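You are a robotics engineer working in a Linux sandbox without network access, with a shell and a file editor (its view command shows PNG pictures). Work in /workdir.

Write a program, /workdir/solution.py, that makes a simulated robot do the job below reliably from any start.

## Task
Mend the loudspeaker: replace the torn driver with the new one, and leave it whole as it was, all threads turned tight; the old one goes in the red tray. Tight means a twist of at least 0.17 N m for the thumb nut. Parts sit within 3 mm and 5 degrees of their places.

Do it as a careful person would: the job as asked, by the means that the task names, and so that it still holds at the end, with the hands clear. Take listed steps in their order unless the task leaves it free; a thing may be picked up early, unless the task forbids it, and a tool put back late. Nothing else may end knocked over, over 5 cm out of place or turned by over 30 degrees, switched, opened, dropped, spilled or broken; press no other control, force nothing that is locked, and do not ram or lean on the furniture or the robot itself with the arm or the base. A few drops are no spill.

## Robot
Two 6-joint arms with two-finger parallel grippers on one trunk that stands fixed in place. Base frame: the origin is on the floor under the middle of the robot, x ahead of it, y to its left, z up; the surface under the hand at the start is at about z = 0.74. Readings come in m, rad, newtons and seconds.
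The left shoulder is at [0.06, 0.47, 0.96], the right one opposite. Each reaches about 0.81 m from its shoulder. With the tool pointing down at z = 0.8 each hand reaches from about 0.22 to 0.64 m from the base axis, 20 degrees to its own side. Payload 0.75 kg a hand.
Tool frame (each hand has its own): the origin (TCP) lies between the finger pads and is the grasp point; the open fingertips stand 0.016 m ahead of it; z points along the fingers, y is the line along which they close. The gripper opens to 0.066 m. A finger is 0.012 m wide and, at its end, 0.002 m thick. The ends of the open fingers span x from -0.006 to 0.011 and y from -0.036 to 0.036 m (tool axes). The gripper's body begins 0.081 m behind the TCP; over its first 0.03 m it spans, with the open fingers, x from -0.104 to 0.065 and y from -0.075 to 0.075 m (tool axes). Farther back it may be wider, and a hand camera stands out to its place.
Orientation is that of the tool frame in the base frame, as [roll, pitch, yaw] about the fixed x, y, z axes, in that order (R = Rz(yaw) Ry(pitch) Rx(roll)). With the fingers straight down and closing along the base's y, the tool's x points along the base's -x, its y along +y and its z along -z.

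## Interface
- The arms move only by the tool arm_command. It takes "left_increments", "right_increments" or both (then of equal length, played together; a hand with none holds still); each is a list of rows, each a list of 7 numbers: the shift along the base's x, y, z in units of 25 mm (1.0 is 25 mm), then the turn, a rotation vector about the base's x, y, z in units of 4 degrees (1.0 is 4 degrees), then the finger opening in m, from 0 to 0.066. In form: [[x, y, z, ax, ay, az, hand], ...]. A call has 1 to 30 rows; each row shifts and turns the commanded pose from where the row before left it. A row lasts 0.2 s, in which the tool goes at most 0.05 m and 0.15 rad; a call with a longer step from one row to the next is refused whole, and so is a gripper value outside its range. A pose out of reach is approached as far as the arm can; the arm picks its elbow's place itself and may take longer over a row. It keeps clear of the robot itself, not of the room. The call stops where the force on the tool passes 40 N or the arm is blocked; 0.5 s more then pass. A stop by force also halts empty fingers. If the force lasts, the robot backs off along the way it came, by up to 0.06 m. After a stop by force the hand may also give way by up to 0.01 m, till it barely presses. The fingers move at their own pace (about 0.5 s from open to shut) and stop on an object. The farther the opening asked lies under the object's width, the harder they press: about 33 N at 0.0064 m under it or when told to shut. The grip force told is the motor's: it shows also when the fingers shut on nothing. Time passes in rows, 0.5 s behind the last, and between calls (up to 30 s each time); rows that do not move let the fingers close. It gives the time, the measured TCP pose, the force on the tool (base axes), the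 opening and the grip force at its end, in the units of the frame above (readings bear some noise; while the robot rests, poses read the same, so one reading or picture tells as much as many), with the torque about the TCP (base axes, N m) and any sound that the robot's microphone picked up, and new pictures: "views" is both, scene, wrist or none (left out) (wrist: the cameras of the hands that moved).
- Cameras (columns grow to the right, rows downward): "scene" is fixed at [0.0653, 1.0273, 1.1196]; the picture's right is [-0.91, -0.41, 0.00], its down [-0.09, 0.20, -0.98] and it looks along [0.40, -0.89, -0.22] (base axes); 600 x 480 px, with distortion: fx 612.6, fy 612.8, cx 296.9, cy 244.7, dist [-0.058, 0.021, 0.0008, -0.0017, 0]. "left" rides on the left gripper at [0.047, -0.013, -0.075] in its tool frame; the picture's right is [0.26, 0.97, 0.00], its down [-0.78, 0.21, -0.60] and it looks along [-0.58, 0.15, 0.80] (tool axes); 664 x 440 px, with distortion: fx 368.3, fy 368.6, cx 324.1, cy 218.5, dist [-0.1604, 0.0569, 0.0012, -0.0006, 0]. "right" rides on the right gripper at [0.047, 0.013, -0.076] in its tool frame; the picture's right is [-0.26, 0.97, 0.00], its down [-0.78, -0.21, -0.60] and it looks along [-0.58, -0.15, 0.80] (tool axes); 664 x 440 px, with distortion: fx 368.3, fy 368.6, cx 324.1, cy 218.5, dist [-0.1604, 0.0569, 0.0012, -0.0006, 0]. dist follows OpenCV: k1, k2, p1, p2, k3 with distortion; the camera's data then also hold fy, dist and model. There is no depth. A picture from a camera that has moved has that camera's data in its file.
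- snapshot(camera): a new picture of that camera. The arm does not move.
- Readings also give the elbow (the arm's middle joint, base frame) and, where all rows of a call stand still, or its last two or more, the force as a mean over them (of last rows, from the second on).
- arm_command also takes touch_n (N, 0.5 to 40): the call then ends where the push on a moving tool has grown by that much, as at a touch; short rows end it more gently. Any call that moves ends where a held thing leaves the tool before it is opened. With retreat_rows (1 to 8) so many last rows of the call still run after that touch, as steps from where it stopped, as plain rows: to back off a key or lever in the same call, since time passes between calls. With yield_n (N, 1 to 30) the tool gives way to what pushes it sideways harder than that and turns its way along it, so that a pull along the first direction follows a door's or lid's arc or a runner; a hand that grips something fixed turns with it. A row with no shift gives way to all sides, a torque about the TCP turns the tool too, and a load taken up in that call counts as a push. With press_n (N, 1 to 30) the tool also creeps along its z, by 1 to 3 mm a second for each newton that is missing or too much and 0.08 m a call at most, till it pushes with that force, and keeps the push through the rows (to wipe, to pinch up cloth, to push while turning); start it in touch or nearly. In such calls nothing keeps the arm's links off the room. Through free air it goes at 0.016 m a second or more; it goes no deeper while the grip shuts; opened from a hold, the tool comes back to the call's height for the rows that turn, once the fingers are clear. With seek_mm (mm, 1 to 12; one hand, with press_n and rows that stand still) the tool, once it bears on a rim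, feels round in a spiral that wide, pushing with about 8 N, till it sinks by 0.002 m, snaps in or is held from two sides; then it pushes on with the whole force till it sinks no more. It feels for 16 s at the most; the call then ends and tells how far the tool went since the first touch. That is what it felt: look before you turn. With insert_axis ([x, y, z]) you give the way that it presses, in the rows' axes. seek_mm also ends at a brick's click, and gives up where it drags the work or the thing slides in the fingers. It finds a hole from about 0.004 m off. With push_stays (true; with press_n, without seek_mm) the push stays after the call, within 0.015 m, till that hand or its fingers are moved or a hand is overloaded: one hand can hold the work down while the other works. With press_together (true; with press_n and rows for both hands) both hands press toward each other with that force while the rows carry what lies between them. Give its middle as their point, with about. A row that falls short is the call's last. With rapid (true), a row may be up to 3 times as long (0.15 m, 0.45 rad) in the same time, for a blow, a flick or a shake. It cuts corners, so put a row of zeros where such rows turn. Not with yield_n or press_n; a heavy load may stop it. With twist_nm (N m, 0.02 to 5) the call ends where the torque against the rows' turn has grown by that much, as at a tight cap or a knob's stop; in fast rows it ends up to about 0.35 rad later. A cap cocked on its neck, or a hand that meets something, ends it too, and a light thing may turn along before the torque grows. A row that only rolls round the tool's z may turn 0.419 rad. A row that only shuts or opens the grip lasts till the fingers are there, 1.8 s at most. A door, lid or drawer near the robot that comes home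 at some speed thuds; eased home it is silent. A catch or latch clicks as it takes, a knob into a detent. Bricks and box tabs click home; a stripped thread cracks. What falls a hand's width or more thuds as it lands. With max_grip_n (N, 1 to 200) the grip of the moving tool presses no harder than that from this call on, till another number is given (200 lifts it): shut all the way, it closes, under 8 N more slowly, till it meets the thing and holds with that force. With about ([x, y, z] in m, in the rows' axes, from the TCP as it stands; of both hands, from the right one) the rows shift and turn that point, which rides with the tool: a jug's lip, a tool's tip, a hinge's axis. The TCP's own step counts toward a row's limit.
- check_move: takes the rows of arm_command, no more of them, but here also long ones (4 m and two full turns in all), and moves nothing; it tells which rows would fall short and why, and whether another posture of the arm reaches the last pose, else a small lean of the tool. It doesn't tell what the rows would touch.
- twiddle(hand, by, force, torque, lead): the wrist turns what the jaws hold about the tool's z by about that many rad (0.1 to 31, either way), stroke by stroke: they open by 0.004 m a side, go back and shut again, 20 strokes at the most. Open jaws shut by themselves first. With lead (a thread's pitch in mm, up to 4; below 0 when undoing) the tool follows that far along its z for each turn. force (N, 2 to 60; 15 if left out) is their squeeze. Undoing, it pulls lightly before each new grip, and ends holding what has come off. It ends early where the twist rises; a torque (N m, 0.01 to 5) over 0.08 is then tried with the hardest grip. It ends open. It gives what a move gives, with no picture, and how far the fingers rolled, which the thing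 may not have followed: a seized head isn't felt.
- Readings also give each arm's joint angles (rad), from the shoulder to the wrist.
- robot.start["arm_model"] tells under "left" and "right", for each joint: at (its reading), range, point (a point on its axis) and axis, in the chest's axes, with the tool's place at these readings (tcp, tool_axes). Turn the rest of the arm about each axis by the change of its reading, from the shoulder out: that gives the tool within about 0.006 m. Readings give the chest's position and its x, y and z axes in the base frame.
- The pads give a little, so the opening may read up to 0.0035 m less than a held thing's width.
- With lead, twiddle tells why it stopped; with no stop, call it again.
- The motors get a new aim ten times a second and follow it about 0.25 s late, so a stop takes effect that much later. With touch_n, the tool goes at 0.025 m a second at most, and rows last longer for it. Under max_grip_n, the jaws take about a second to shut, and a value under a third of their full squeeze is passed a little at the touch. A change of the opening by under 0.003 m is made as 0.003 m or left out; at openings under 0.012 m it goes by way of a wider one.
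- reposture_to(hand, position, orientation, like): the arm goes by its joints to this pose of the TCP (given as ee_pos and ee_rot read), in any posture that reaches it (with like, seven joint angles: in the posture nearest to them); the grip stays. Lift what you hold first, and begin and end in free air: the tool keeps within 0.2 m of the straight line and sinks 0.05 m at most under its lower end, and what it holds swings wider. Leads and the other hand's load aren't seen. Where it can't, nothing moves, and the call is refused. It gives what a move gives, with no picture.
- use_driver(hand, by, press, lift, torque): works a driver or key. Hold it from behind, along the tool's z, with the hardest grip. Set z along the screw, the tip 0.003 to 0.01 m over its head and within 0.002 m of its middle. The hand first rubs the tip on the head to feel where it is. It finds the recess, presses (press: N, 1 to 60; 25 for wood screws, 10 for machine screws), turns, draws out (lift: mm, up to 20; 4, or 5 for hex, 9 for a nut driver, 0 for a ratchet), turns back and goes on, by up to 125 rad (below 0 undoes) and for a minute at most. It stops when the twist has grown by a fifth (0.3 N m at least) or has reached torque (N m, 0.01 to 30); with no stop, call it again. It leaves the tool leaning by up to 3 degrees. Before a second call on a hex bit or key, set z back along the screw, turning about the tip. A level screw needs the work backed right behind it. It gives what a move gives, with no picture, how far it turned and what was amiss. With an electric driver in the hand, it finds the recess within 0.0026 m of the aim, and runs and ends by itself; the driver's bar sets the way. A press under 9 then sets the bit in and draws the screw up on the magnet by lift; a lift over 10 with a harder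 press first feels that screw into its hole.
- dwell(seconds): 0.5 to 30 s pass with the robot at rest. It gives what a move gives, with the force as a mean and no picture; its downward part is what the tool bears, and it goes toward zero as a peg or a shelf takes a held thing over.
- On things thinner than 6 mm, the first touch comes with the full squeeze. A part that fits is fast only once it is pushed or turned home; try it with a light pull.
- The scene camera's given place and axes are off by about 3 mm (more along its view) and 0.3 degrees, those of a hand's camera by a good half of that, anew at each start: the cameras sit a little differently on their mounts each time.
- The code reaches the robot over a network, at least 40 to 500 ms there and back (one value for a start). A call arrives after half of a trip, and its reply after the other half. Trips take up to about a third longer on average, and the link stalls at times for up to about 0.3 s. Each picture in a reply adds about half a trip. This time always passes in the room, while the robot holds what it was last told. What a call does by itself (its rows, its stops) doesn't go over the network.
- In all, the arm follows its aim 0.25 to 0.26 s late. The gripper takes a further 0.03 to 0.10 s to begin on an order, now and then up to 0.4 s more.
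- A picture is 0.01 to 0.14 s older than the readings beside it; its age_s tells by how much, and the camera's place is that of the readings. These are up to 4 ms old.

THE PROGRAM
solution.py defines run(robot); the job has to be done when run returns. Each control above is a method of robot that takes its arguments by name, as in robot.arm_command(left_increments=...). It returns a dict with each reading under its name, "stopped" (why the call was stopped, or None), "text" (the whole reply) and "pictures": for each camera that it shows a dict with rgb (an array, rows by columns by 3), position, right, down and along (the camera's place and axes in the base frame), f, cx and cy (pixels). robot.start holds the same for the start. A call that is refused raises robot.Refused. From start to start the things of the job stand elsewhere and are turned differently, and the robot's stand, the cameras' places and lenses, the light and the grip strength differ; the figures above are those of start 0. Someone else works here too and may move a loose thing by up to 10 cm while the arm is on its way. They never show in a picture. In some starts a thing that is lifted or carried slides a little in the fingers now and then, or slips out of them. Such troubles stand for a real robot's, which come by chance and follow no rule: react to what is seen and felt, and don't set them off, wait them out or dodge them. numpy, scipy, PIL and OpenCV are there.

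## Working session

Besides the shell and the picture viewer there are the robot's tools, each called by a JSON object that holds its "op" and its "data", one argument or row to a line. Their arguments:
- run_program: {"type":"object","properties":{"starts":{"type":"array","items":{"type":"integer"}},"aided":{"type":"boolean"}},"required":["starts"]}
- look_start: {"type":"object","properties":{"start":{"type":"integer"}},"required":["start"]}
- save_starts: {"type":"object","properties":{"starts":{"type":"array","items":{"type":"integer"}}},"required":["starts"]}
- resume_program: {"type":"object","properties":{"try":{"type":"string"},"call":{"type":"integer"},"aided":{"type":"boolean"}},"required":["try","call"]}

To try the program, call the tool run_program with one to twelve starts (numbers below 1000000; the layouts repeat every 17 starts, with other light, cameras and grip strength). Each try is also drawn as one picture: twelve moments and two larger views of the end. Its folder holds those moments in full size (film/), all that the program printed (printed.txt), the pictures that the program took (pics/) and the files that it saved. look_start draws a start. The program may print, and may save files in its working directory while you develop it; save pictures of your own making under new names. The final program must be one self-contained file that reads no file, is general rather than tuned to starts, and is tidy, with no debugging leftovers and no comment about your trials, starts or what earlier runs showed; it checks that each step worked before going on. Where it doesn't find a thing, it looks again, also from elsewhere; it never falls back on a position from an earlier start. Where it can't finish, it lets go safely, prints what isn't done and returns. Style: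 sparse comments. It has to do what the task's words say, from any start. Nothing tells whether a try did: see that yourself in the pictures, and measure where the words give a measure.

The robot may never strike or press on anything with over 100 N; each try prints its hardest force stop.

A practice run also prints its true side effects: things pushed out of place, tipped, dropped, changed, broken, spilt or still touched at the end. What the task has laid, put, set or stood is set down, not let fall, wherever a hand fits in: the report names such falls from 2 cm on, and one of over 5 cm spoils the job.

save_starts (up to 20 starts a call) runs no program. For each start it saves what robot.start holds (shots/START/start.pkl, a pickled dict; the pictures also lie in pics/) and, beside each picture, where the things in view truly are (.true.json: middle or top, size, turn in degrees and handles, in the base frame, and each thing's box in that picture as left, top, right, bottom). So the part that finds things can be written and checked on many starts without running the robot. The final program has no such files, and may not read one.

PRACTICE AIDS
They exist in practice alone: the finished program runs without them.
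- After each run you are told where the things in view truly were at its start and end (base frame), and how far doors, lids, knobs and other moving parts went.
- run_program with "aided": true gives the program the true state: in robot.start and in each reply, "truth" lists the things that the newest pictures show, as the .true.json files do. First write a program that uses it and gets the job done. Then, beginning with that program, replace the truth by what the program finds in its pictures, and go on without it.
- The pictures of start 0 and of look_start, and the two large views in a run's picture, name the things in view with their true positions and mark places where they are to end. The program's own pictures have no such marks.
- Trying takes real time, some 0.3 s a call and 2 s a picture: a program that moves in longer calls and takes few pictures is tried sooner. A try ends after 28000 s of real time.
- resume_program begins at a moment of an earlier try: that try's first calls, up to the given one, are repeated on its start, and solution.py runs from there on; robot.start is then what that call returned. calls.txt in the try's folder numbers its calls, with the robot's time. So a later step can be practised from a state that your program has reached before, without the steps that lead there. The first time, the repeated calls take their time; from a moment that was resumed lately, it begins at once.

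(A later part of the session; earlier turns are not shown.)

```bash
cd /workdir; cat src/d_arm.py
```

```text
# ---------------------------------------------------------------- the arms

JOINTS = [0, 1, 3, 4, 5, 6]
DOWN = np.diag([-1.0, 1.0, -1.0])
OPEN = 0.066
PAD = np.array([2.5, 0, 11]) * MM
EASY_LOAD, MOST_LOAD = 1.0, 1.11


class Trouble(Exception):
    pass


def pointing(heading, lean=0.0):
    """Tool axes: the camera looks toward heading and the fingers lean that way from straight down."""
    return turn(Z * heading) @ turn(-Y * lean) @ DOWN


def holding(point, axes, pad=PAD):
    return pose(point - axes @ pad, axes)


def heading_of(tool):
    return np.arctan2(-tool[0, 1], tool[1, 1])


class Chain:
    """The joints of one arm, counted the same way round for both."""

    def __init__(self, model, chest):
        axes = unit(np.array(model["axis"])[JOINTS]) @ chest[:3, :3].T
        self.tool = chest @ pose(model["tcp"], Rotation.from_matrix(np.array(model["tool_axes"]).T).as_matrix())
        self.signs = np.sign([axes[0, 2], 1, 1, 1, 1, axes[5] @ self.tool[:3, 2]])
        self.zero = np.array(model["at"])[JOINTS] * self.signs
        self.axes = axes * self.signs[:, None]
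        self.points = apply(chest, np.array(model["point"])[JOINTS])
        self.shoulder, elbow, wrist = self.points[[1, 2, 4]]
        self.upper, self.fore = np.linalg.norm(elbow - self.shoulder), np.linalg.norm(wrist - elbow)
        self.wrist_in_tool = apply(inv(self.tool), wrist)

    def frames(self, q):
        """The tool's pose, and each joint's axis and a point on it."""
        where, axes, points = np.eye(4), np.empty((6, 3)), np.empty((6, 3))
        for j in range(6):
            axes[j], points[j] = where[:3, :3] @ self.axes[j], apply(where, self.points[j])
            spin = turn(self.axes[j] * (q[j] - self.zero[j]))
            where = where @ pose(self.points[j] - spin @ self.points[j], spin)
        return where @ self.tool, axes, points

    def at(self, q):
        return self.frames(q)[0]

    def jacobian(self, q):
        tool, axes, points = self.frames(q)
        return tool, np.r_[axes.T, np.cross(axes, tool[:3, 3] - points).T]

    def slack(self, tool):
        """How much farther the arm could stretch."""
        return self.upper + self.fore - np.linalg.norm(apply(tool, self.wrist_in_tool) - self.shoulder)

    def limbs(self, tool):
        """The level way toward the wrist, and where the elbow and the wrist are from the shoulder."""
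        wrist = apply(tool, self.wrist_in_tool) - self.shoulder
        out, far = unit(wrist * [1, 1, 0]), np.linalg.norm(wrist)
        fold = np.arccos(min((self.upper ** 2 + far ** 2 - self.fore ** 2) / (2 * self.upper * far), 1))
        slope = np.arcsin(wrist[2] / far) + fold
        return out, self.upper * (out * np.cos(slope) + Z * np.sin(slope)), wrist

    def load(self, tool, laden):
        """The moment of the weights about the shoulder, in kg m."""
        out, elbow, wrist = self.limbs(tool)
        return out @ (0.92 * elbow + 0.95 * wrist + (0.23 + 0.33 * laden) * (tool[:3, 3] - self.shoulder))

    def bend(self, tool):
        """The angle between the forearm and the fingers. A straight wrist can't steer."""
        _, elbow, wrist = self.limbs(tool)
        return np.arccos(np.clip(unit(wrist - elbow) @ tool[:3, 2], -1, 1))

    def azimuth(self, place):
        return np.arctan2(place[1] - self.shoulder[1], place[0] - self.shoulder[0])

    def distances(self, places):
        return np.linalg.norm((places - self.shoulder)[..., :2], axis=-1)

    def solve(self, target, q):
        q = np.array(q, float)
        for _ in range(50):
            tool, jacobian = self.jacobian(q)
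            miss = np.r_[turn_of(target[:3, :3] @ tool[:3, :3].T), target[:3, 3] - tool[:3, 3]]
            change = np.linalg.solve(jacobian.T @ jacobian + 1e-5 * np.eye(6), jacobian.T @ miss)
            q += change * min(1, 0.4 / max(np.abs(change).max(), 1e-9))
            q[2] = max(q[2], 0.22)
            if np.abs(change).max() < 1e-5:
                break
        q[5] = wrap(q[5])
        return q


class Calibration:
    """A Kalman filter over where the cabinet stands and how the arms and their cameras differ from the readings."""

    OFFSET, SAG, MOUNT, LOCAL = slice(0, 6), slice(6, 12), slice(12, 18), slice(18, 24)
    CABINET = slice(48, 52)
    LOCAL_SIGMA = np.r_[np.full(3, 0.2 * DEG), np.full(3, 0.6 * MM)]

    def __init__(self):
        arm = np.r_[np.array([0.6, 0.6, 0.8, 1.5, 1.5, 2.0]) * DEG, np.array([0, 1.5, 2, 3, 3, 0]) * DEG + 1e-6,
                    np.full(3, 0.25 * DEG), np.full(3, 2 * MM), self.LOCAL_SIGMA]
        self.state = np.zeros(52)
        self.covariance = np.diag(np.r_[arm, arm, np.ones(4)] ** 2)

    def cabinet(self, state=None):
        x, y, z, yaw = (self.state if state is None else state)[self.CABINET]
        return level((x, y, z), yaw)

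    def set_cabinet(self, place, yaw):
        self.state[self.CABINET] = np.r_[place, yaw]
        self.covariance[self.CABINET] = self.covariance[:, self.CABINET] = 0
        self.loosen_cabinet(6 * MM, 1.5 * DEG, 2 * MM)

    def loosen_cabinet(self, side, yaw, height=0.0):
        self.covariance[self.CABINET, self.CABINET] += np.diag([side, side, height, yaw]) ** 2

    def drift(self, first, keep):
        at = np.arange(first, first + 24)[self.LOCAL]
        self.state[at] *= keep
        self.covariance[at] *= keep
        self.covariance[:, at] *= keep
        self.covariance[at, at] += (1 - keep ** 2) * self.LOCAL_SIGMA ** 2

    def expect(self, function):
        """The pose that a function of the state gives, its covariance, and its slopes."""
        where = function(self.state)
        back = inv(where)
        slopes = np.array([six_of(back @ function(self.state + 1e-6 * e)) / 1e-6 for e in np.eye(52)]).T
        return where, slopes @ self.covariance @ slopes.T + spread(0.03, 0.03, 0.1, 0.1), slopes

    def learn(self, expected, found, doubt):
        where, covariance, slopes = expected
        gain = self.covariance @ slopes.T @ np.linalg.inv(covariance)
        self.state += gain @ six_of(inv(where) @ found)
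        self.covariance -= gain @ (covariance - doubt) @ gain.T
        self.covariance = (self.covariance + self.covariance.T) / 2


class Arm:
    """Moves one hand to true poses, allowing for calibration and for the joints' sag and friction."""

    WINDUP = np.array([40, 40, 70, 40, 50, 40]) * 1e-3
    JUMP = np.array([1.2, 2.5, 4, 3, 3, 3]) * 1e-3

    def __init__(self, robot, side, calibration):
        self.robot, self.side, self.calibration = robot, side, calibration
        self.first = 0 if side == "left" else 24
        self.sign = 1 if side == "left" else -1
        start = robot.start
        chest = pose(start["chest position"], Rotation.from_matrix(np.array(start["chest axes"]).T).as_matrix())
        self.chain = Chain(start["arm_model"][side], chest)
        self.q = None
        self.take(start)
        self.told_mount = inv(self.read) @ Picture(start["pictures"][side]).told
        self.opening, self.laden = OPEN, False
        self.lose_aim()

    def take(self, reply):
        self.reply = reply
        self.read = pose(reply[self.side + "_ee_pos"],
                         Rotation.from_euler("xyz", reply[self.side + "_ee_rot"]).as_matrix())
        self.width = reply[self.side + "_gripper_width"]
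        self.squeeze = reply[self.side + "_grasp_force"]
        self.force = np.array(reply.get(self.side + "_mean force", reply[self.side + "_ft_force"]))
        self.torque = np.array(reply[self.side + "_ft_torque"])
        self.stopped = reply["stopped"] or ("out of reach" if "out of reach" in reply["text"] else None)
        q = np.array(reply[self.side + "_joint angles"])[JOINTS] * self.chain.signs
        q = self.chain.solve(self.read, q)
        if self.q is not None:
            self.calibration.drift(self.first, np.exp(-0.02 - np.abs(q - self.q) @ [8, 5, 3, 3, 3, 1.5]))
        self.q = q

    def lose_aim(self):
        """After a stop the commanded pose can only be guessed, till the next reposture."""
        self.aim, self.aim_known = self.chain.at(self.q + self.band(self.q)[1]), False

    def own(self, state):
        return (self.calibration.state if state is None else state)[self.first:self.first + 24]

    def error(self, q, state=None):
        """The true tool pose in the frame of the pose that is read."""
        own = self.own(state)
        tool, axes, points = self.chain.frames(q)
        masses = np.array([tool[:3, 3], (points[2] + points[4]) / 2, points[4], *[(points[5] + tool[:3, 3]) / 2] * 3])
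        levers = (np.cross(masses - points, -Z) * axes).sum(1) / [1, 0.3, 0.3, 0.3, 0.3, 1]
        bent = self.chain.at(q + own[Calibration.OFFSET] + own[Calibration.SAG] * levers)
        return inv(tool) @ bent @ nudge(own[Calibration.LOCAL])

    def tool(self, state=None):
        return self.read @ self.error(self.q, state)

    def mount(self, state=None):
        return self.told_mount @ nudge(self.own(state)[Calibration.MOUNT])

    def camera(self, state=None):
        return self.tool(state) @ self.mount(state)

    def plan(self, target):
        """The joint readings at which the tool is truly at the target."""
        q, reading = self.q, target
        if np.linalg.norm(six_of(inv(self.read) @ target)) > 0.5:
            q = np.array([self.chain.azimuth(target[:3, 3]), 0.4, 1.4, 0, 1.3, 0])
        for _ in range(2):
            q = self.chain.solve(reading, q)
            reading = target @ inv(self.error(q))
        return self.chain.solve(reading, q)

    def reaches(self, target, slack=13 * MM):
        return self.chain.slack(target) > slack

    def allows(self, target):
        """Tells whether the wrist's joints keep off their ends there."""
        return (np.abs(self.plan(target)[3:] - [0, 0.18, 0]) < [2.8, 1.9, 2.9]).all()

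    def within_reach(self, target, slack):
        """The target, drawn in toward the shoulder or pushed away from it where need be."""
        out = unit((target[:3, 3] - self.chain.shoulder) * [1, 1, 0])
        target = shifted(target, out * max(0.22 - (target[:3, 3] - self.chain.shoulder) @ out, 0))
        for _ in range(200):
            target = target if self.reaches(target, slack) else shifted(target, -2 * MM * out)
        return target

    def lean_for(self, place, point, slack):
        """The least lean at which a point of the tool gets to a place."""
        heading = self.chain.azimuth(place)
        return next((lean for lean in np.arange(50) * DEG
                     if self.reaches(holding(place, pointing(heading, lean), point), slack)), np.inf)

    def call(self, control, **arguments):
        try:
            self.take(getattr(self.robot, control)(**arguments))
        except self.robot.Refused as refusal:
            raise Trouble(f"the {self.side} arm refused a move: {refusal}")
        if self.stopped:
            self.lose_aim()
            raise Trouble(f"the {self.side} arm fell short: {self.stopped}")

    def rows(self, aims, openings=None, **options):
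        """Leads the commanded pose through the given poses."""
        openings = [self.opening] * len(aims) if openings is None else openings
        self.opening = openings[-1]
        steps = []
        for a, b, opening in zip([self.aim] + aims, aims, openings):
            shift, spin = b[:3, 3] - a[:3, 3], turn_of(b[:3, :3] @ a[:3, :3].T)
            roll = np.linalg.norm(np.cross(spin, a[:3, 2])) < 1e-5
            count = int(max(np.linalg.norm(shift) / 0.048, np.linalg.norm(spin) / (0.418 if roll else 0.145))) + 1
            steps += [[*shift / count / 0.025, *spin / count / (4 * DEG), opening]] * count
        for at in range(0, len(steps), 30):
            self.call("arm_command", **{self.side + "_increments": np.array(steps[at:at + 30]).tolist()},
                      views="none", **options)
        self.aim = aims[-1]

    def band(self, q):
        """The least and the greatest lead of the command over the joints at which friction holds them still."""
        load = self.chain.load(self.chain.at(q), self.laden)
        rising = np.interp(load, [0.2, 0.9, 1.05, 1.14], [-14, -39, -51, -63])
        sinking = np.interp(load, [0.5, 0.9, 1.1], [-2, -7, -13])
        return np.array([[-2, rising, -15 - 6 * self.laden, -3, -3, -3],
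                         [2, sinking, -2 - 6 * self.laden, 3, 3, 3]]) * 1e-3

    def eased(self, high=0.0):
        """The command under which the arm pushes least. A grip tends to lift the hand, so it errs downward."""
        least, most = self.band(self.q)
        share = np.clip(0.6 + 0.06 * high / MM, 0.45, 0.85)
        return self.chain.at(self.q + least + (most - least) * [0.5, share, 0.5, 0.5, 0.5, 0.5])

    def lead(self, q, least=0.004):
        """The joint angles to command, so that the joints come to rest at q."""
        change, (low, high) = q - self.q, self.band(q)
        lag = (self.chain.solve(self.aim, self.q) - self.q).clip(low - self.WINDUP, high + self.WINDUP)
        lag[1] = max(lag[1], low[1] - 0.008)
        wanted = np.where(change > 0, high, low)
        share = np.where((wanted - lag) * change > 0, np.abs(change) / least, np.abs(change) / 0.05 - 0.5)
        return q + lag + (wanted - lag) * share.clip(0, 1)

    def reposture(self, target):
        """Goes by the joints, in free air."""
        q = self.lead(self.plan(target))
        aim = self.chain.at(q)
        self.call("reposture_to", hand=self.side, position=aim[:3, 3].tolist(),
                  like=np.insert(q * self.chain.signs, 2, 0).tolist(),
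                  orientation=Rotation.from_matrix(aim[:3, :3]).as_euler("xyz").tolist())
        self.aim, self.aim_known = aim, True

    def regain_aim(self):
        if not self.aim_known:
            self.reposture(self.tool())

    def move(self, target, opening=None, pace=0.025, most_lead=np.inf):
        """One straight move. Its first row takes up the friction, so that all joints start together.

        A wide turn follows the joints. That tilts the hand on the way, so it is lifted by what a held part may dip.
        """
        if opening is not None:
            self.opening = opening
        q = self.plan(target)
        last = self.lead(q)
        first = self.q + last - q
        last[1] = max(last[1], self.q[1] - most_lead)
        start, end = self.chain.at(first), self.chain.at(last)
        shift, spin = end[:3, 3] - start[:3, 3], turn_of(inv(start) @ end)
        rolled = np.abs(last - first)[[0, 3, 5]].sum()
        wide = rolled > 1.5
        heave = (first[1] - last[1]) * (self.chain.load(self.read, self.laden) > EASY_LOAD)
        count = int(max(np.linalg.norm(shift) / pace, (wide * rolled + np.linalg.norm(spin)) / 0.13, heave / 0.02)) + 1
        aims = []
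        for t in np.linspace(0, 1, count + 1):
            straight = start[:3, :3] @ turn(t * spin)
            axes = self.chain.at(first + t * (last - first))[:3, :3] if wide else straight
            dip = 0.08 * np.linalg.norm((axes @ straight.T)[2, :2])
            aims.append(pose(start[:3, 3] + t * shift + Z * dip, axes))
        self.rows(aims + [end])

    def rolled(self, by, start):
        """Commanded poses that turn the wrist alone, clockwise from above."""
        return [start @ level((0, 0, 0), by * t) for t in np.linspace(0, 1, int(abs(by) / 0.417) + 2)[1:]]

    def miss(self, target, point=PAD):
        """How far a point of the tool is from where the target puts it, and the tool's turn from the target."""
        tool = self.tool()
        return apply(target, point) - apply(tool, point), turn_of(target[:3, :3] @ tool[:3, :3].T)

    def errors(self, target, point, limits):
        """The turn and the shift that are missing (outward, sideways, up) in units of the limits, and their slopes."""
        ways = turn(Z * self.chain.azimuth(target[:3, 3])).T
        shift, spin = self.miss(target, point)
        tool, slopes = self.chain.jacobian(self.q)
        slopes[3:] -= cross_matrix(tool[:3, :3] @ point) @ slopes[:3]
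        scale = np.kron(np.eye(2), ways) / (np.array(limits) * np.repeat([DEG, MM], 3))[:, None]
        return scale @ np.r_[spin, shift], scale @ slopes

    def correct(self, target, point, limits):
        """Moves only the joints that help, since every joint that is moved jumps a little."""
        error, slopes = self.errors(target, point, limits)
        weights = (slopes ** 2).sum(0)
        best = np.inf, None
        for used in np.array(list(np.ndindex((2,) * 6)))[1:]:
            free = slopes * used
            change = np.linalg.solve(free.T @ free + np.diag(0.01 * weights), free.T @ error)
            cost = ((error - slopes @ change) ** 2).sum() + weights @ (used * self.JUMP ** 2 + 0.01 * change ** 2)
            if change[1] >= 0 or self.chain.load(self.read, self.laden) < MOST_LOAD:
                best = min(best, (cost, change), key=lambda option: option[0])
        change = best[1] * min(1, 0.1 / np.abs(best[1]).max())
        if np.abs(change).max() > 5e-4:
            self.rows([self.chain.at(self.lead(self.q + change, least=0.001))])

    def settle(self, target, point, limits, tries=5):
        """The limits are in degrees and millimetres."""
        for left in range(tries, -1, -1):
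            error = self.errors(target, point, limits)[0]
            if max(np.hypot(*error[:2]), abs(error[2]), np.hypot(*error[3:5]), abs(error[5])) < 1:
                return True
            if left:
                self.correct(target, point, limits)
        return False

    def rise(self):
        """The joint change for each metre that the shoulder alone lifts the tool, and a steep way close to that."""
        way = self.chain.jacobian(self.q)[1][3:, 1]
        slant = way[:2] / way[2]
        return np.eye(6)[1] / way[2], np.r_[slant / max(np.linalg.norm(slant) / 0.25, 1), 1]

    def climb(self, target, point):
        """Goes up in steps: a loaded shoulder stalls if it is led too far, and the hand then drifts inward."""
        out, aside = turn(Z * self.chain.azimuth(target[:3, 3])) @ X, 0.5 * MM
        for _ in range(7):
            left = self.miss(target, point)[0][2]
            if left < 4 * MM:
                break
            step = shifted(target, -Z * (left - 16 * MM) * (left > 22 * MM))
            self.move(shifted(step, out * aside), pace=0.008, most_lead=0.074)
            aside = np.clip(aside + 0.7 * self.miss(step, point)[0] @ out, -5 * MM, 5 * MM)

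    def sink(self, target, point=PAD, short=1 * MM, limits=(2, 2, 2, 1.2, 1.2, 1.5)):
        """Goes down in steps till the point is that close above the target, or held up. No limits, no steering."""
        if -self.miss(target, point)[0][2] > 13 * MM + max(short, 0):
            self.move(shifted(target, self.rise()[1] * (7 * MM + max(short, 0))), pace=0.012)
        gaps = []
        while len(gaps) < 14:
            gaps.append(-self.miss(target, point)[0][2])
            if gaps[-1] < short:
                return True
            back = 2 if self.force[2] > 7 else 4
            if len(gaps) >= back and gaps[-back] - gaps[-1] < 0.4 * MM * back:
                break
            down, (joints, way) = np.clip(gaps[-1] - short, 2 * MM, 4 * MM), self.rise()
            if limits and np.abs(self.errors(shifted(target, way * gaps[-1]), point, limits)[0][2:]).max() > 1:
                self.correct(shifted(target, way * (gaps[-1] - down)), point, limits)
            else:
                self.rows([self.chain.at(self.lead(self.q - joints * down, least=0.001))])
        return False

    def holds(self, part):
        return abs(self.width - part.width) < 4 * MM

    def grip(self, opening):
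        self.rows([self.eased()] * 3, [self.opening, opening, opening])

    def picture(self, reply=None):
        picture = Picture((reply or self.robot.snapshot(camera=self.side))["pictures"][self.side])
        picture.cover(self.mount(), self.width)
        picture.camera = self.camera()
        return picture

    def calibrate_mount(self, reply):
        """Finds the camera's place on the hand from the fingers in its picture. Tells whether they were seen."""
        picture = Picture(reply["pictures"][self.side])
        expected = self.calibration.expect(lambda state: inv(self.mount(state)))
        fit = Fit()
        fit.add("camera", np.eye(4), spread(1e-3, 1e-3, 1e-3, 1e-3))
        fit.add("fingers", *expected[:2], fingers_shape(self.width), on="camera")
        fit.view(picture, "camera", ["fingers"])
        fit.solve()
        seen = fit.share("fingers") > 0.68
        if seen:
            self.calibration.learn(expected, fit.between("camera", "fingers"), fit.doubt("camera", "fingers"))
        return seen
```

```bash
cd /workdir; cat src/e_bench.py
```

```text
# ---------------------------------------------------------------- what is where

WORK_AREA = np.array([0.47, 0, 0.74])
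FIXED = spread(1e-3, 1e-3, 1e-3, 1e-3)
SEATED = spread(0.2, 0.7, 0.6, 0.2)
THREADED = spread(0.3, 0.1, 0.15, 0.6)
RESTING = spread(0.4, 2, 1.5, 0.4)
ON_TABLE = spread(0.8, 3, 4.5, 2.5)
ASTRAY = spread(4, 4, 4.5, 4.5)
SLID = spread(6, 6, 5, 6)
GRIPPED = np.diag(np.r_[np.array([1.2, 5, 1.5]) * DEG, np.array([1.5, 0.5, 1.5]) * MM] ** 2)


class Part:
    """A loose part. It is on the "studs", the "baffle", the "table" or an arm, or it is "astray" or "lost".

    Its pose is given in the frame of the cabinet or the tool where these carry it, else in the base frame.
    """

    def __init__(self, name, shape, seat=(0, 0, 0), hold=0, width=0, foot=0, holes=(0,), headings=None):
        self.name, self.shape = name, shape
        self.seat, self.hold, self.width = pose(np.array(seat) * MM), Z * hold * MM, width * MM
        self.foot, self.holes = foot * MM, np.outer(holes, Y) * MM
        self.round, self.headings = headings is None, np.array(headings or [0]) * DEG
        self.on, self.where = "studs", self.seat
        self.store = None
        self.share = self.sought = 0.0

    @property
    def held(self):
        return isinstance(self.on, Arm)

    @property
    def seen(self):
        return self.share > 0.4 and self.sought > 15

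    def tipped(self, tilt):
        """The pose of a nut or sleeve that touches a level plane at that tilt."""
        axes = turn(Y * tilt)
        return pose(-Z * (self.shape.edges(Z)[:, :3] @ axes[2]).min(), axes)


class Bench:
    """Keeps track of the cabinet and the parts through the hands' cameras."""

    def __init__(self, robot):
        self.robot = robot
        self.calibration = Calibration()
        self.calibration.set_cabinet(WORK_AREA + Z * CABINET_HEIGHT * MM, 0)
        self.arms = [Arm(robot, side, self.calibration) for side in ("left", "right")]
        self.cabinet_shape = cabinet_shape()
        studs = {"left": STUD_Y, "right": -STUD_Y}
        nut, sleeve, driver = nut_shape(), sleeve_shape(), driver_shape()
        self.nuts = [Part(k + " nut", nut, (0, y, 31), 8, 25) for k, y in studs.items()]
        self.sleeves = [Part(k + " sleeve", sleeve, (0, y, 4), 12, 15) for k, y in studs.items()]
        ears = STUD_Y, -STUD_Y
        self.guard = Part("guard", guard_shape(), (0, 0, 26), 13, 31, 0, ears, [0])
        self.torn, self.new = (Part(k + " driver", driver, (0, 0, 0), 3, 20, DRIVER_FOOT, ears, headings)
                               for k, headings in (("torn", [0, 20, 30, 40, 50]), ("new", [10, 20, 30, 40])))
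        self.tray = Part("red tray", tray_shape(), headings=[0])
        self.new.on = self.tray.on = "lost"
        self.parts = self.nuts + self.sleeves + [self.guard, self.torn, self.new, self.tray]
        self.cabinet_seen = False

    @property
    def cabinet(self):
        return self.calibration.cabinet()

    @property
    def table_height(self):
        return self.cabinet[2, 3] - CABINET_HEIGHT * MM

    def place_of(self, part):
        if part.held:
            return part.on.tool() @ part.where
        return self.cabinet @ part.where if part.on in ("studs", "baffle") else part.where

    def jostled(self):
        self.calibration.loosen_cabinet(1.5 * MM, 1 * DEG)

    def look(self, arm, picture=None):
        """Takes a picture and corrects the calibration and the poses of all that it shows."""
        picture = picture or arm.picture()
        calibration = self.calibration
        expected = calibration.expect(lambda state: inv(arm.camera(state)) @ calibration.cabinet(state))
        fit = Fit()
        fit.add("camera", arm.camera(), FIXED)
        fit.add("cabinet", *expected[:2], self.cabinet_shape, on="camera")
        for part in self.parts:
            place, yaw = part.where[:3, 3], yaw_of(part.where)
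            if part.on is arm:
                moved = adjoint(inv(part.where) @ pose(PAD))
                fit.add(part.name, inv(arm.mount()) @ part.where, moved @ GRIPPED @ moved.T, part.shape, on="camera")
            elif part.on == "studs":
                fit.add(part.name, level([*part.seat[:2, 3], place[2]], yaw), THREADED if part in self.nuts else SEATED,
                        part.shape, on="cabinet")
            elif part.on == "baffle":
                fit.add(part.name, level([*place[:2], part.foot], yaw), RESTING, part.shape, on="cabinet")
            elif part.on == "table" and np.linalg.norm(place - arm.camera()[:3, 3]) < 0.33:
                fit.add(part.name, level(place, yaw), ON_TABLE, part.shape)
            elif part.on == "astray" and np.linalg.norm(place - arm.camera()[:3, 3]) < 0.25:
                fit.add(part.name, part.where, ASTRAY, part.shape)
        fit.view(picture, "camera", fit.shapes)
        fit.solve()
        self.cabinet_seen = fit.support["cabinet"][0] > 25 and fit.share("cabinet") > 0.35
        if self.cabinet_seen:
            calibration.learn(expected, fit.between("camera", "cabinet"), fit.doubt("camera", "cabinet"))
        for part in self.parts:
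            part.share = part.sought = 0.0
            if part.name in fit.poses:
                part.share, part.sought = fit.share(part.name), fit.support[part.name][1]
                if part.seen and part.on in ("studs", "baffle"):
                    part.where = fit.between("cabinet", part.name)
                elif part.seen:
                    part.where = (arm.mount() if part.on is arm else arm.camera()) @ fit.between("camera", part.name)
        picture.camera = arm.camera()
        return picture

    def scene(self):
        return Picture(self.robot.snapshot(camera="scene")["pictures"]["scene"])

    def things(self, but=None):
        """The shapes and poses of all that is known, but one part."""
        return [(self.cabinet_shape, self.cabinet)] + [(part.shape, self.place_of(part)) for part in self.parts
                                                       if part is not but and part.on != "lost"]

    def seek(self, picture, part, where, doubt):
        """Looks for a part about a pose. Gives how sure that is (0 to 1), the evidence, and the pose that fits."""
        fit = Fit()
        fit.add("camera", picture.camera, FIXED)
        for number, (shape, place) in enumerate(self.things(but=part)):
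            fit.add(number, place, FIXED, shape)
        fit.add(part.name, where, doubt, part.shape)
        fit.view(picture, "camera", [part.name])
        score = fit.solve()
        found, sought = fit.support[part.name]
        return found / (sought + 10), score - 0.35 * sought, fit.poses[part.name]

    def put(self, part, on, where):
        """Notes what carries a part, and its pose in the base frame."""
        part.on, part.where = on, np.eye(4)
        part.where = inv(self.place_of(part)) @ where

    def find_cabinet(self, picture, near, reach):
        """Looks for the cabinet, with what stands on it, within that reach of a place. Tells whether it was found."""
        middle = pose(np.r_[near[:2], self.cabinet[2, 3]])
        found = [(-np.inf, 0, middle)]
        for rough in sweep(picture, self.cabinet_shape, middle, reach, np.arange(-40, 50, 10) * DEG, [], 3):
            for yaw in yaw_of(rough), wrap(yaw_of(rough) + np.pi / 2, np.pi):
                fit = Fit()
                fit.add("camera", picture.camera, FIXED)
                fit.add("cabinet", level(rough[:3, 3], yaw), spread(0.2, 4, 10, 2), self.cabinet_shape)
                for part in self.parts:
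                    if part.on in ("studs", "baffle"):
                        fit.add(part.name, part.where, SEATED, part.shape, on="cabinet")
                fit.view(picture, "camera", fit.shapes)
                found.append((fit.solve(2), fit.share("cabinet"), fit.poses["cabinet"]))
        _, share, where = max(found, key=lambda f: f[0])
        if share > 0.3:
            self.calibration.set_cabinet(np.r_[where[:2, 3], middle[2, 3]], yaw_of(where))
        return share > 0.3

    def find_tray(self, pictures):
        """Finds the tray by its colour, then by its edges in the first picture. Tells whether it is in a new place."""
        yaws, scores = match_rectangle(redness(pictures, self.table_height + 0.02), TRAY_SIZE)
        best = np.unravel_index(scores.argmax(), scores.shape)
        if scores[best] < 0.5:
            return False
        if self.tray.on == "table":
            near = np.linalg.norm(MAP - self.tray.where[:3, 3] * [1, 1, 0], axis=2) < 0.015
            if scores[:, near].max(initial=0) > scores[best] - 0.12:
                return False
        starts = [level(MAP[best[1:]] + Z * self.table_height, yaws[best[0]] + more) for more in (0, np.pi / 2)]
        sure, _, where = max((self.seek(pictures[0], self.tray, start, spread(0.3, 5, 12, 2)) for start in starts),
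                             key=lambda f: f[0])
        self.put(self.tray, "table", where if sure > 0.35 else starts[0])
        return True

    def vacant(self, part, where):
        """Tells whether a place is free of the other parts, for which the part might be mistaken."""
        low = where[2, 3] < self.cabinet[2, 3] - 0.03
        others = [other for other in self.parts if other not in (part, self.tray) and other.on != "lost"]
        return all(np.linalg.norm((where - self.place_of(other))[:2, 3]) > 0.7 * max(part.shape.size, other.shape.size)
                   for other in others if other.shape is part.shape or low and other.on == "table")

    def landings(self, part, near):
        """Ways in which a part may have come to rest: what it is on then, a pose and the doubt about it."""
        table, top = pose([*near[:2], self.table_height + part.foot]), pose([*near[:2], self.cabinet[2, 3]])
        if not part.round:
            askew = shifted(top, Z * (part.seat[2, 3] + 6 * MM))
            return [("table", table, spread(0.5, 4, 4, 2)), ("astray", askew, spread(8, 4, 4, 6))]
        planes = [table, top] + [shifted(top, Z * 0.03)] * (self.guard.on == "studs")
        tilts = (0, 55, 90, 125, 180) if part in self.nuts else (0,)
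        return [("astray", plane @ part.tipped(tilt * DEG), spread(8 if tilt % 180 else 1.5, 4, 4, 4))
                for plane in planes for tilt in tilts]

    def hints(self, picture, part, middle, reach):
        """Poses level with a given one and within that reach of it, at which a picture may show the part."""
        things = self.things(but=part)
        if part in self.nuts:
            known = [apply(self.place_of(nut), nut.hold) for nut in self.nuts if nut.on != "lost"]
            yaws = np.arange(0, 360 if abs(middle[2, 2]) < 0.9 else 1, 15) * DEG
            return [where for patch in brass_patches(picture, but=known)
                    for where in lay_over(picture, patch, part.shape, middle, yaws, things)
                    if np.abs(where - middle)[:2, 3].max() < reach]
        coarse, fine = (np.arange(0, 1 if part.round else 180, step) * DEG for step in (60, 5))
        return [turned for where in sweep(picture, part.shape, middle, reach, coarse, things, 3)
                for turned in sweep(picture, part.shape, where, 0, fine, things, 1)]

    def spot(self, picture, part, near, reach, least=0):
        """Looks for a part at its seat and within that reach of a place. Tells whether it was found."""
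        cabinet = self.cabinet
        sure, _, where = self.seek(picture, part, cabinet @ part.seat, spread(1, 2, 1.5, 3))
        if sure > 0.5 and self.vacant(part, where):
            self.put(part, "studs", where)
            return True
        found = []
        for on, middle, doubt in self.landings(part, near):
            for where in self.hints(picture, part, middle, reach):
                over_cabinet = np.abs(apply(inv(cabinet), where[:3, 3])[:2]).max() < CABINET_HALF
                if over_cabinet == (where[2, 3] > cabinet[2, 3] - 0.03):
                    found.append((*self.seek(picture, part, where, doubt), on))
        for sure, evidence, where, on in sorted(found, key=lambda f: -f[1]):
            if sure > 0.45 and evidence > least and self.vacant(part, where):
                self.put(part, on, where)
                return True
        return False
```

```bash
cd /workdir; sed -n 1,330p src/f_job.py
```

```text
# ---------------------------------------------------------------- moving the parts

CLEAR = (STUD_TOP + 15) * MM
ABOVE_ALL = 0.08
ROUND_ABOUT = [(0, 0), (-0.1, 0), (0, -0.17), (0, 0.17), (0.12, 0), (0, -0.35), (0, 0.35),
               (0.1, -0.27), (0.1, 0.27), (-0.12, -0.27), (-0.12, 0.27)]
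TIPPED = 18 * DEG


class Handling(Bench):

    def __init__(self, robot):
        super().__init__(robot)
        self.working = None

    def nearer_arm(self, place):
        return min(self.arms, key=lambda arm: np.linalg.norm(place - arm.chain.shoulder) + 0.005 * arm.sign)

    def rise(self, arm):
        """Lifts a hand straight up, till it is above all on the cabinet."""
        height = self.cabinet[2, 3] + ABOVE_ALL - arm.tool()[2, 3]
        if height > 0.008:
            arm.move(arm.within_reach(shifted(arm.tool(), Z * height), 13 * MM), pace=0.015)

    def rest(self, arm):
        self.rise(arm)
        arm.reposture(pose((0.27, 0.40 * arm.sign, 1.02), pointing(-0.3 * arm.sign)))

    def use(self, arm):
        """Gets the other hand out of the way."""
        if self.working is not arm:
            self.rest(self.arms[self.arms[0] is arm])
        self.working = arm

    def travel(self, arm, target, opening=None):
        """The reckoned command strays a little, so it is set anew before the arm stretches out."""
        arm.aim_known &= arm.chain.slack(arm.read) < arm.chain.slack(target) + 0.1
        arm.regain_aim()
        arm.move(target, opening, pace=0.035)

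    def view(self, arm, place, distance):
        """A picture of a place from above, with that place clear of the fingers."""
        self.use(arm)
        self.rise(arm)
        point = apply(arm.mount(), unit(np.array([0, -0.25, 1])) * distance)
        lean = min(arm.lean_for(place, point, 0.04), 40 * DEG)
        target = holding(place, pointing(arm.chain.azimuth(place), lean), point)
        target[2, 3] = max(target[2, 3], self.cabinet[2, 3] + ABOVE_ALL)
        self.travel(arm, arm.within_reach(target, 0.03), OPEN)
        return self.look(arm)

    def views_round(self, near):
        """Places on the table round a point, each with a picture of it."""
        for x, y in ROUND_ABOUT:
            place = np.array([near[0] + x, near[1] + y, self.table_height])
            yield place, self.view(self.nearer_arm(place), place, 0.3)

    def confirm(self, part):
        """Takes a close look at where a part is thought to be. Tells whether it is there."""
        self.put(part, "lost", self.place_of(part))
        place = apply(part.where, part.hold)
        return self.spot(self.view(self.nearer_arm(place), place, 0.15), part, place, 0.025, least=12)

    def search(self, part):
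        """Looks for a part round its last place, from one side after the other."""
        self.put(part, "lost", self.place_of(part))
        near = np.r_[part.where[:2, 3], self.cabinet[2, 3]]
        views = self.views_round(near)
        if np.linalg.norm(near - self.cabinet[:3, 3]) < 0.12:
            views = chain([(near, self.view(self.nearer_arm(near), near, 0.17))], views)
        for place, picture in views:
            if self.spot(picture, part, place, 0.2) and (part.on != "astray" or self.confirm(part)):
                return
        self.put(part, "lost", pose(near))
        raise Trouble(f"the {part.name} is not to be found")

    def search_cabinet(self):
        if not any(self.find_cabinet(picture, place, 0.13) for place, picture in self.views_round(self.cabinet[:3, 3])):
            raise Trouble("the loudspeaker is not to be found")

    def search_tray(self):
        pictures, views = [self.scene()], self.views_round(self.cabinet[:3, 3])
        self.find_tray(pictures)
        while self.tray.on == "lost":
            _, picture = next(views, (None, None))
            if picture is None:
                raise Trouble("the red tray is not to be found")
            pictures.insert(0, picture)
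            self.find_tray(pictures)

    # ------------------------------------------------------------ choosing a grasp

    def route(self, part, where, on):
        """The poses by which a part leaves that place. A tipped part needs room to be turned over."""
        above = shifted(where, Z * (self.cabinet[2, 3] + CLEAR - apply(where, part.holes)[:, 2].min()))
        if part.foot and on != "table":
            return [above, shifted(above, self.cabinet[:3, :3] @ [-0.035, 0, part.foot])]
        return [shifted(above, Z * (part.foot + 0.08 * (tilt_of(where) > TIPPED)))]

    def clearance(self, part, tool, opening):
        points = apply(tool, hand_points(opening))
        return min(points[:, 2].min() - self.table_height,
                   *(shape.gap(apply(inv(where), points)) for shape, where in self.things(but=part)))

    def best_end(self, arm, part, grasp, poses, on):
        """The cost and the pose of the best of the ways in which a part may be turned at one end of a carry."""
        options = []
        for turned in poses:
            tools = [p @ grasp for p in [turned, *self.route(part, turned, on)]]
            slack = min(map(arm.chain.slack, tools)) / MM
            if slack > 7:
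                off = wrap(heading_of(tools[0]) - arm.chain.azimuth(turned[:3, 3]))
                load = max(arm.chain.load(tool, part.foot > 0) for tool in tools)
                bend = min(map(arm.chain.bend, np.linspace(*tools[:2], 4))) / DEG
                strain = 0.3 * max(35 - slack, 0) + 5 * max(15 - slack, 0) + 400 * max(load - EASY_LOAD, 0)
                options.append((3 * off ** 2 + strain + 0.1 * max(28 - bend, 0) ** 2, turned))
        best = np.inf, None
        for cost, turned in sorted(options, key=lambda option: option[0]):
            if cost < best[0]:
                gap = self.clearance(part, turned @ grasp, part.width + 0.012)
                if gap > -MM and (on != "astray" or arm.allows(turned @ grasp)):
                    best = min(best, (cost + 8 * max(6 - gap / MM, 0), turned), key=lambda option: option[0])
        return best

    def best_goal(self, arm, part, grasp, goal, on):
        yaws = np.arange(0, 360, 180 if on == "studs" and not part.round else 15) * DEG
        return self.best_end(arm, part, grasp, [pose(goal[:3, 3], turn(Z * yaw) @ goal[:3, :3]) for yaw in yaws], on)

    def choose_grasp(self, arm, part, goal, on):
        """The cost of the best carry with that arm, the tool's pose on the part, and the part's pose at first."""
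        source = self.stance(part)
        poses = [source @ level((0, 0, 0), yaw * DEG) for yaw in range(0, 360, 15 if part.round else 180)]
        tipped = round(tilt_of(source) / (90 * DEG)) * 90
        pad = PAD + Z * 3 * MM * (tipped > 0)
        best = np.inf, None, None
        for lean in sorted(range(-50 if tipped else 0, 54, 2), key=abs):
            for heading in part.headings * -arm.sign if abs(lean) < best[0] else []:
                grasp = holding(part.hold, pointing(heading, (tipped + lean) * DEG), pad)
                cost, turned = self.best_end(arm, part, grasp, poses, part.on)
                cost += abs(lean) + (10 * abs(heading) if on == "studs" else 0)
                if cost < best[0]:
                    cost += self.best_goal(arm, part, grasp, goal, on)[0]
                    best = min(best, (cost, grasp, turned), key=lambda option: option[0])
        return best

    # ------------------------------------------------------------ picking and placing

    def stance(self, part, like=None):
        """Where the part stands, counted as turned about its own axis like another pose."""
        place = self.place_of(part)
        if tilt_of(place) < (5 * DEG if part.on == "astray" else 2 * TIPPED):
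            place = level(place[:3, 3], yaw_of(place))
        by = 0 if like is None else yaw_of(inv(place) @ like)
        return place @ level((0, 0, 0), by if part.round else by - wrap(by, np.pi))

    def watch(self, arm, part):
        picture = self.look(arm)
        if part.on is not arm:
            if not part.seen:
                raise Trouble(f"the {part.name} is not where it should be")
        elif not arm.holds(part):
            raise Trouble(f"the {part.name} has left the fingers")
        elif part.share < 0.5:
            sure, _, where = self.seek(picture, part, self.place_of(part), SLID)
            if sure > max(part.share + 0.1, 0.4):
                self.put(part, arm, where)

    def seize(self, arm, part, grasp, like):
        above = self.route(part, self.stance(part, like), part.on)[0]
        self.travel(arm, above @ grasp, part.width + 0.016)
        if above[2, 3] - self.place_of(part)[2, 3] > 0.07:
            self.look(arm)
            self.travel(arm, shifted(self.stance(part, like) @ grasp, Z * 0.035))
        self.watch(arm, part)
        target = self.stance(part, like) @ grasp
        arm.settle(shifted(target, Z * (arm.tool()[2, 3] - target[2, 3])), PAD, (2, 2, 2, 2, 2, 10), tries=3)
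        arm.opening = part.width + 0.012
        if not arm.sink(target, short=1.5 * MM) and arm.miss(target)[0][2] < -5 * MM:
            raise Trouble(f"the fingers were held up above the {part.name}")
        arm.settle(target, PAD, (1.5, 1.5, 1.5, 1.3, 1.3, 2.5), tries=4)
        arm.grip(0.0)
        if not arm.holds(part):
            raise Trouble(f"the fingers missed the {part.name}")

    def pick(self, arm, part, grasp, like):
        self.seize(arm, part, grasp, like)
        on, source = part.on, self.stance(part, like)
        if on == "table" and part.store is None:
            part.store = source
        self.put(part, arm, source)
        part.where[1, 3] -= apply(part.where, part.hold)[1]
        arm.laden = part.foot > 0
        self.lift(arm, part, source, on)

    def lift(self, arm, part, source, on):
        above, *onward = self.route(part, source, on)
        for _ in range(5):
            if on == "studs" or on == "astray" and not part.round:
                arm.climb(self.tool_for(part, above), part.where[:3, 3])
                self.jostled()
            else:
                arm.move(self.tool_for(part, above), pace=0.02)
            self.watch(arm, part)
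            if (apply(above, part.holes) - apply(self.place_of(part), part.holes))[:, 2].max() < 6 * MM:
                break
        else:
            raise Trouble(f"the {part.name} would not come free")
        for where in onward:
            arm.move(self.tool_for(part, where))

    def bring(self, arm, part, goal, on):
        for where in self.route(part, goal, on)[::-1]:
            self.travel(arm, self.tool_for(part, where))
        self.watch(arm, part)

    def tool_for(self, part, where):
        """The tool's pose that puts the held part there. The turn of a round part about its axis doesn't count."""
        grasp = inv(part.where)
        return where @ level((0, 0, 0), -heading_of(grasp) * part.round) @ grasp

    def let_go(self, arm, part, on):
        self.put(part, on, self.place_of(part))
        arm.laden = False
        arm.grip(part.width + 0.012)
        self.jostled()

    def withdraw(self, arm, part):
        height = self.cabinet[2, 3] + CLEAR - self.place_of(part)[2, 3]
        arm.move(shifted(arm.tool(), Z * (0.04 if height > 0.07 else height)), pace=0.012)
        if part.on != "astray":
            self.watch(arm, part)
        self.rise(arm)

    def set_down(self, part, on, place, axes):
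        arm, goal = part.on, pose(place[:3, 3], axes)
        if on != "baffle":
            self.travel(arm, shifted(self.tool_for(part, goal), Z * 0.02))
        short = 0.6 * MM if on == "baffle" else -12 * MM
        if arm.sink(self.tool_for(part, goal), part.where[:3, 3], short) and on != "baffle":
            raise Trouble(f"there is nothing under the {part.name}")
        self.let_go(arm, part, on)
        self.withdraw(arm, part)

    def height_of(self, part):
        """How high the highest of the part's holes is above the baffle."""
        return apply(inv(self.cabinet) @ self.place_of(part), part.holes)[:, 2].max()

    def slip_on(self, part, axes, end):
        """Puts a held part over the studs, lowers it to that height and lets go."""
        arm = part.on

        def at(height):
            return self.tool_for(part, pose(apply(self.cabinet, np.r_[part.seat[:2, 3], height]), axes))

        def entered():
            return self.height_of(part) < (STUD_TOP - 2.5) * MM

        turns = (1.5, 1.5, 5) if part.round else (1, 1, 0.4)
        for _ in range(6):
            point = part.where[:3, 3]
            arm.settle(at(CLEAR), point, (*turns, 2, 2, 5), tries=3)
            arm.sink(at(STUD_TOP * MM), point, 6 * MM, (*turns, 1.2, 1.2, 1.5))
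            self.watch(arm, part)
            point = part.where[:3, 3]
            over = shifted(at(STUD_TOP * MM), arm.rise()[1] * 4 * MM)
            for _ in range(6):
                if entered() or arm.settle(over, point, (*turns, 0.7, 0.7, 3), tries=1):
                    break
            for depth in 4 * MM, 8 * MM:
                free = arm.sink(at(STUD_TOP * MM), point, -depth, (*turns, 0.9, 0.9, 1.5))
                self.jostled()
                self.watch(arm, part)
                if entered() or not free:
                    break
            if entered():
                break
            arm.climb(at(CLEAR), part.where[:3, 3])
            self.watch(arm, part)
        else:
            raise Trouble(f"the {part.name} would not go over the studs")
        arm.sink(at(end), part.where[:3, 3], 0.6 * MM, None)
        self.let_go(arm, part, "studs")

    def best_carry(self, part, goal, on, arms=None):
        nearer = self.nearer_arm((self.place_of(part) + goal)[:3, 3] / 2)
        options = [(*self.choose_grasp(arm, part, goal, on), arm) for arm in arms or self.arms]
        return min(options, key=lambda option: option[0] + 3 * (option[3] is not nearer))

    def fetch(self, part, on, place, arms=None):
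        """Brings a part above a place, which a function gives in the base frame. Gives its axes there."""
        if not part.held:
            cost, grasp, like, arm = self.best_carry(part, place(), on, arms)
            if cost == np.inf:
                raise Trouble(f"the {part.name} is out of reach")
            self.use(arm)
            self.pick(arm, part, grasp, like)
        goal = self.best_goal(part.on, part, self.tool_for(part, np.eye(4)), place(), on)[1]
        if goal is None:
            raise Trouble(f"the {part.name} cannot be brought to its place")
        self.bring(part.on, part, goal, on)
        return goal[:3, :3]


# ---------------------------------------------------------------- the job

THREAD, PITCH = 6.3 * MM, 1 * MM
TIGHT = 0.31
ATTEMPTS = 8
HARD_CARRY = 100
AROUND_NUT, NUT_GRIP = 36 * MM, 11 * MM
ON_AXIS = np.array([0, 0, 11]) * MM
SPOTS = np.array([(-52, 67), (-70, 28), (38, 70), (69, 38)]) * MM


class Job(Handling):

    def nut_arm(self, nut):
        return self.nearer_arm((self.cabinet @ nut.seat)[:3, 3])

    def turns_from_seat(self, nut):
        return (nut.where[2, 3] - nut.seat[2, 3]) / PITCH

    def turned(self, nut, by):
        nut.where[2, 3] = np.clip(nut.where[2, 3] - by / (2 * np.pi) * PITCH, nut.seat[2, 3], nut.seat[2, 3] + THREAD)
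        self.jostled()

    def on_nut(self, arm, nut, above=0.0):
        """The tool's pose round a nut, in the middle of a stroke."""
```

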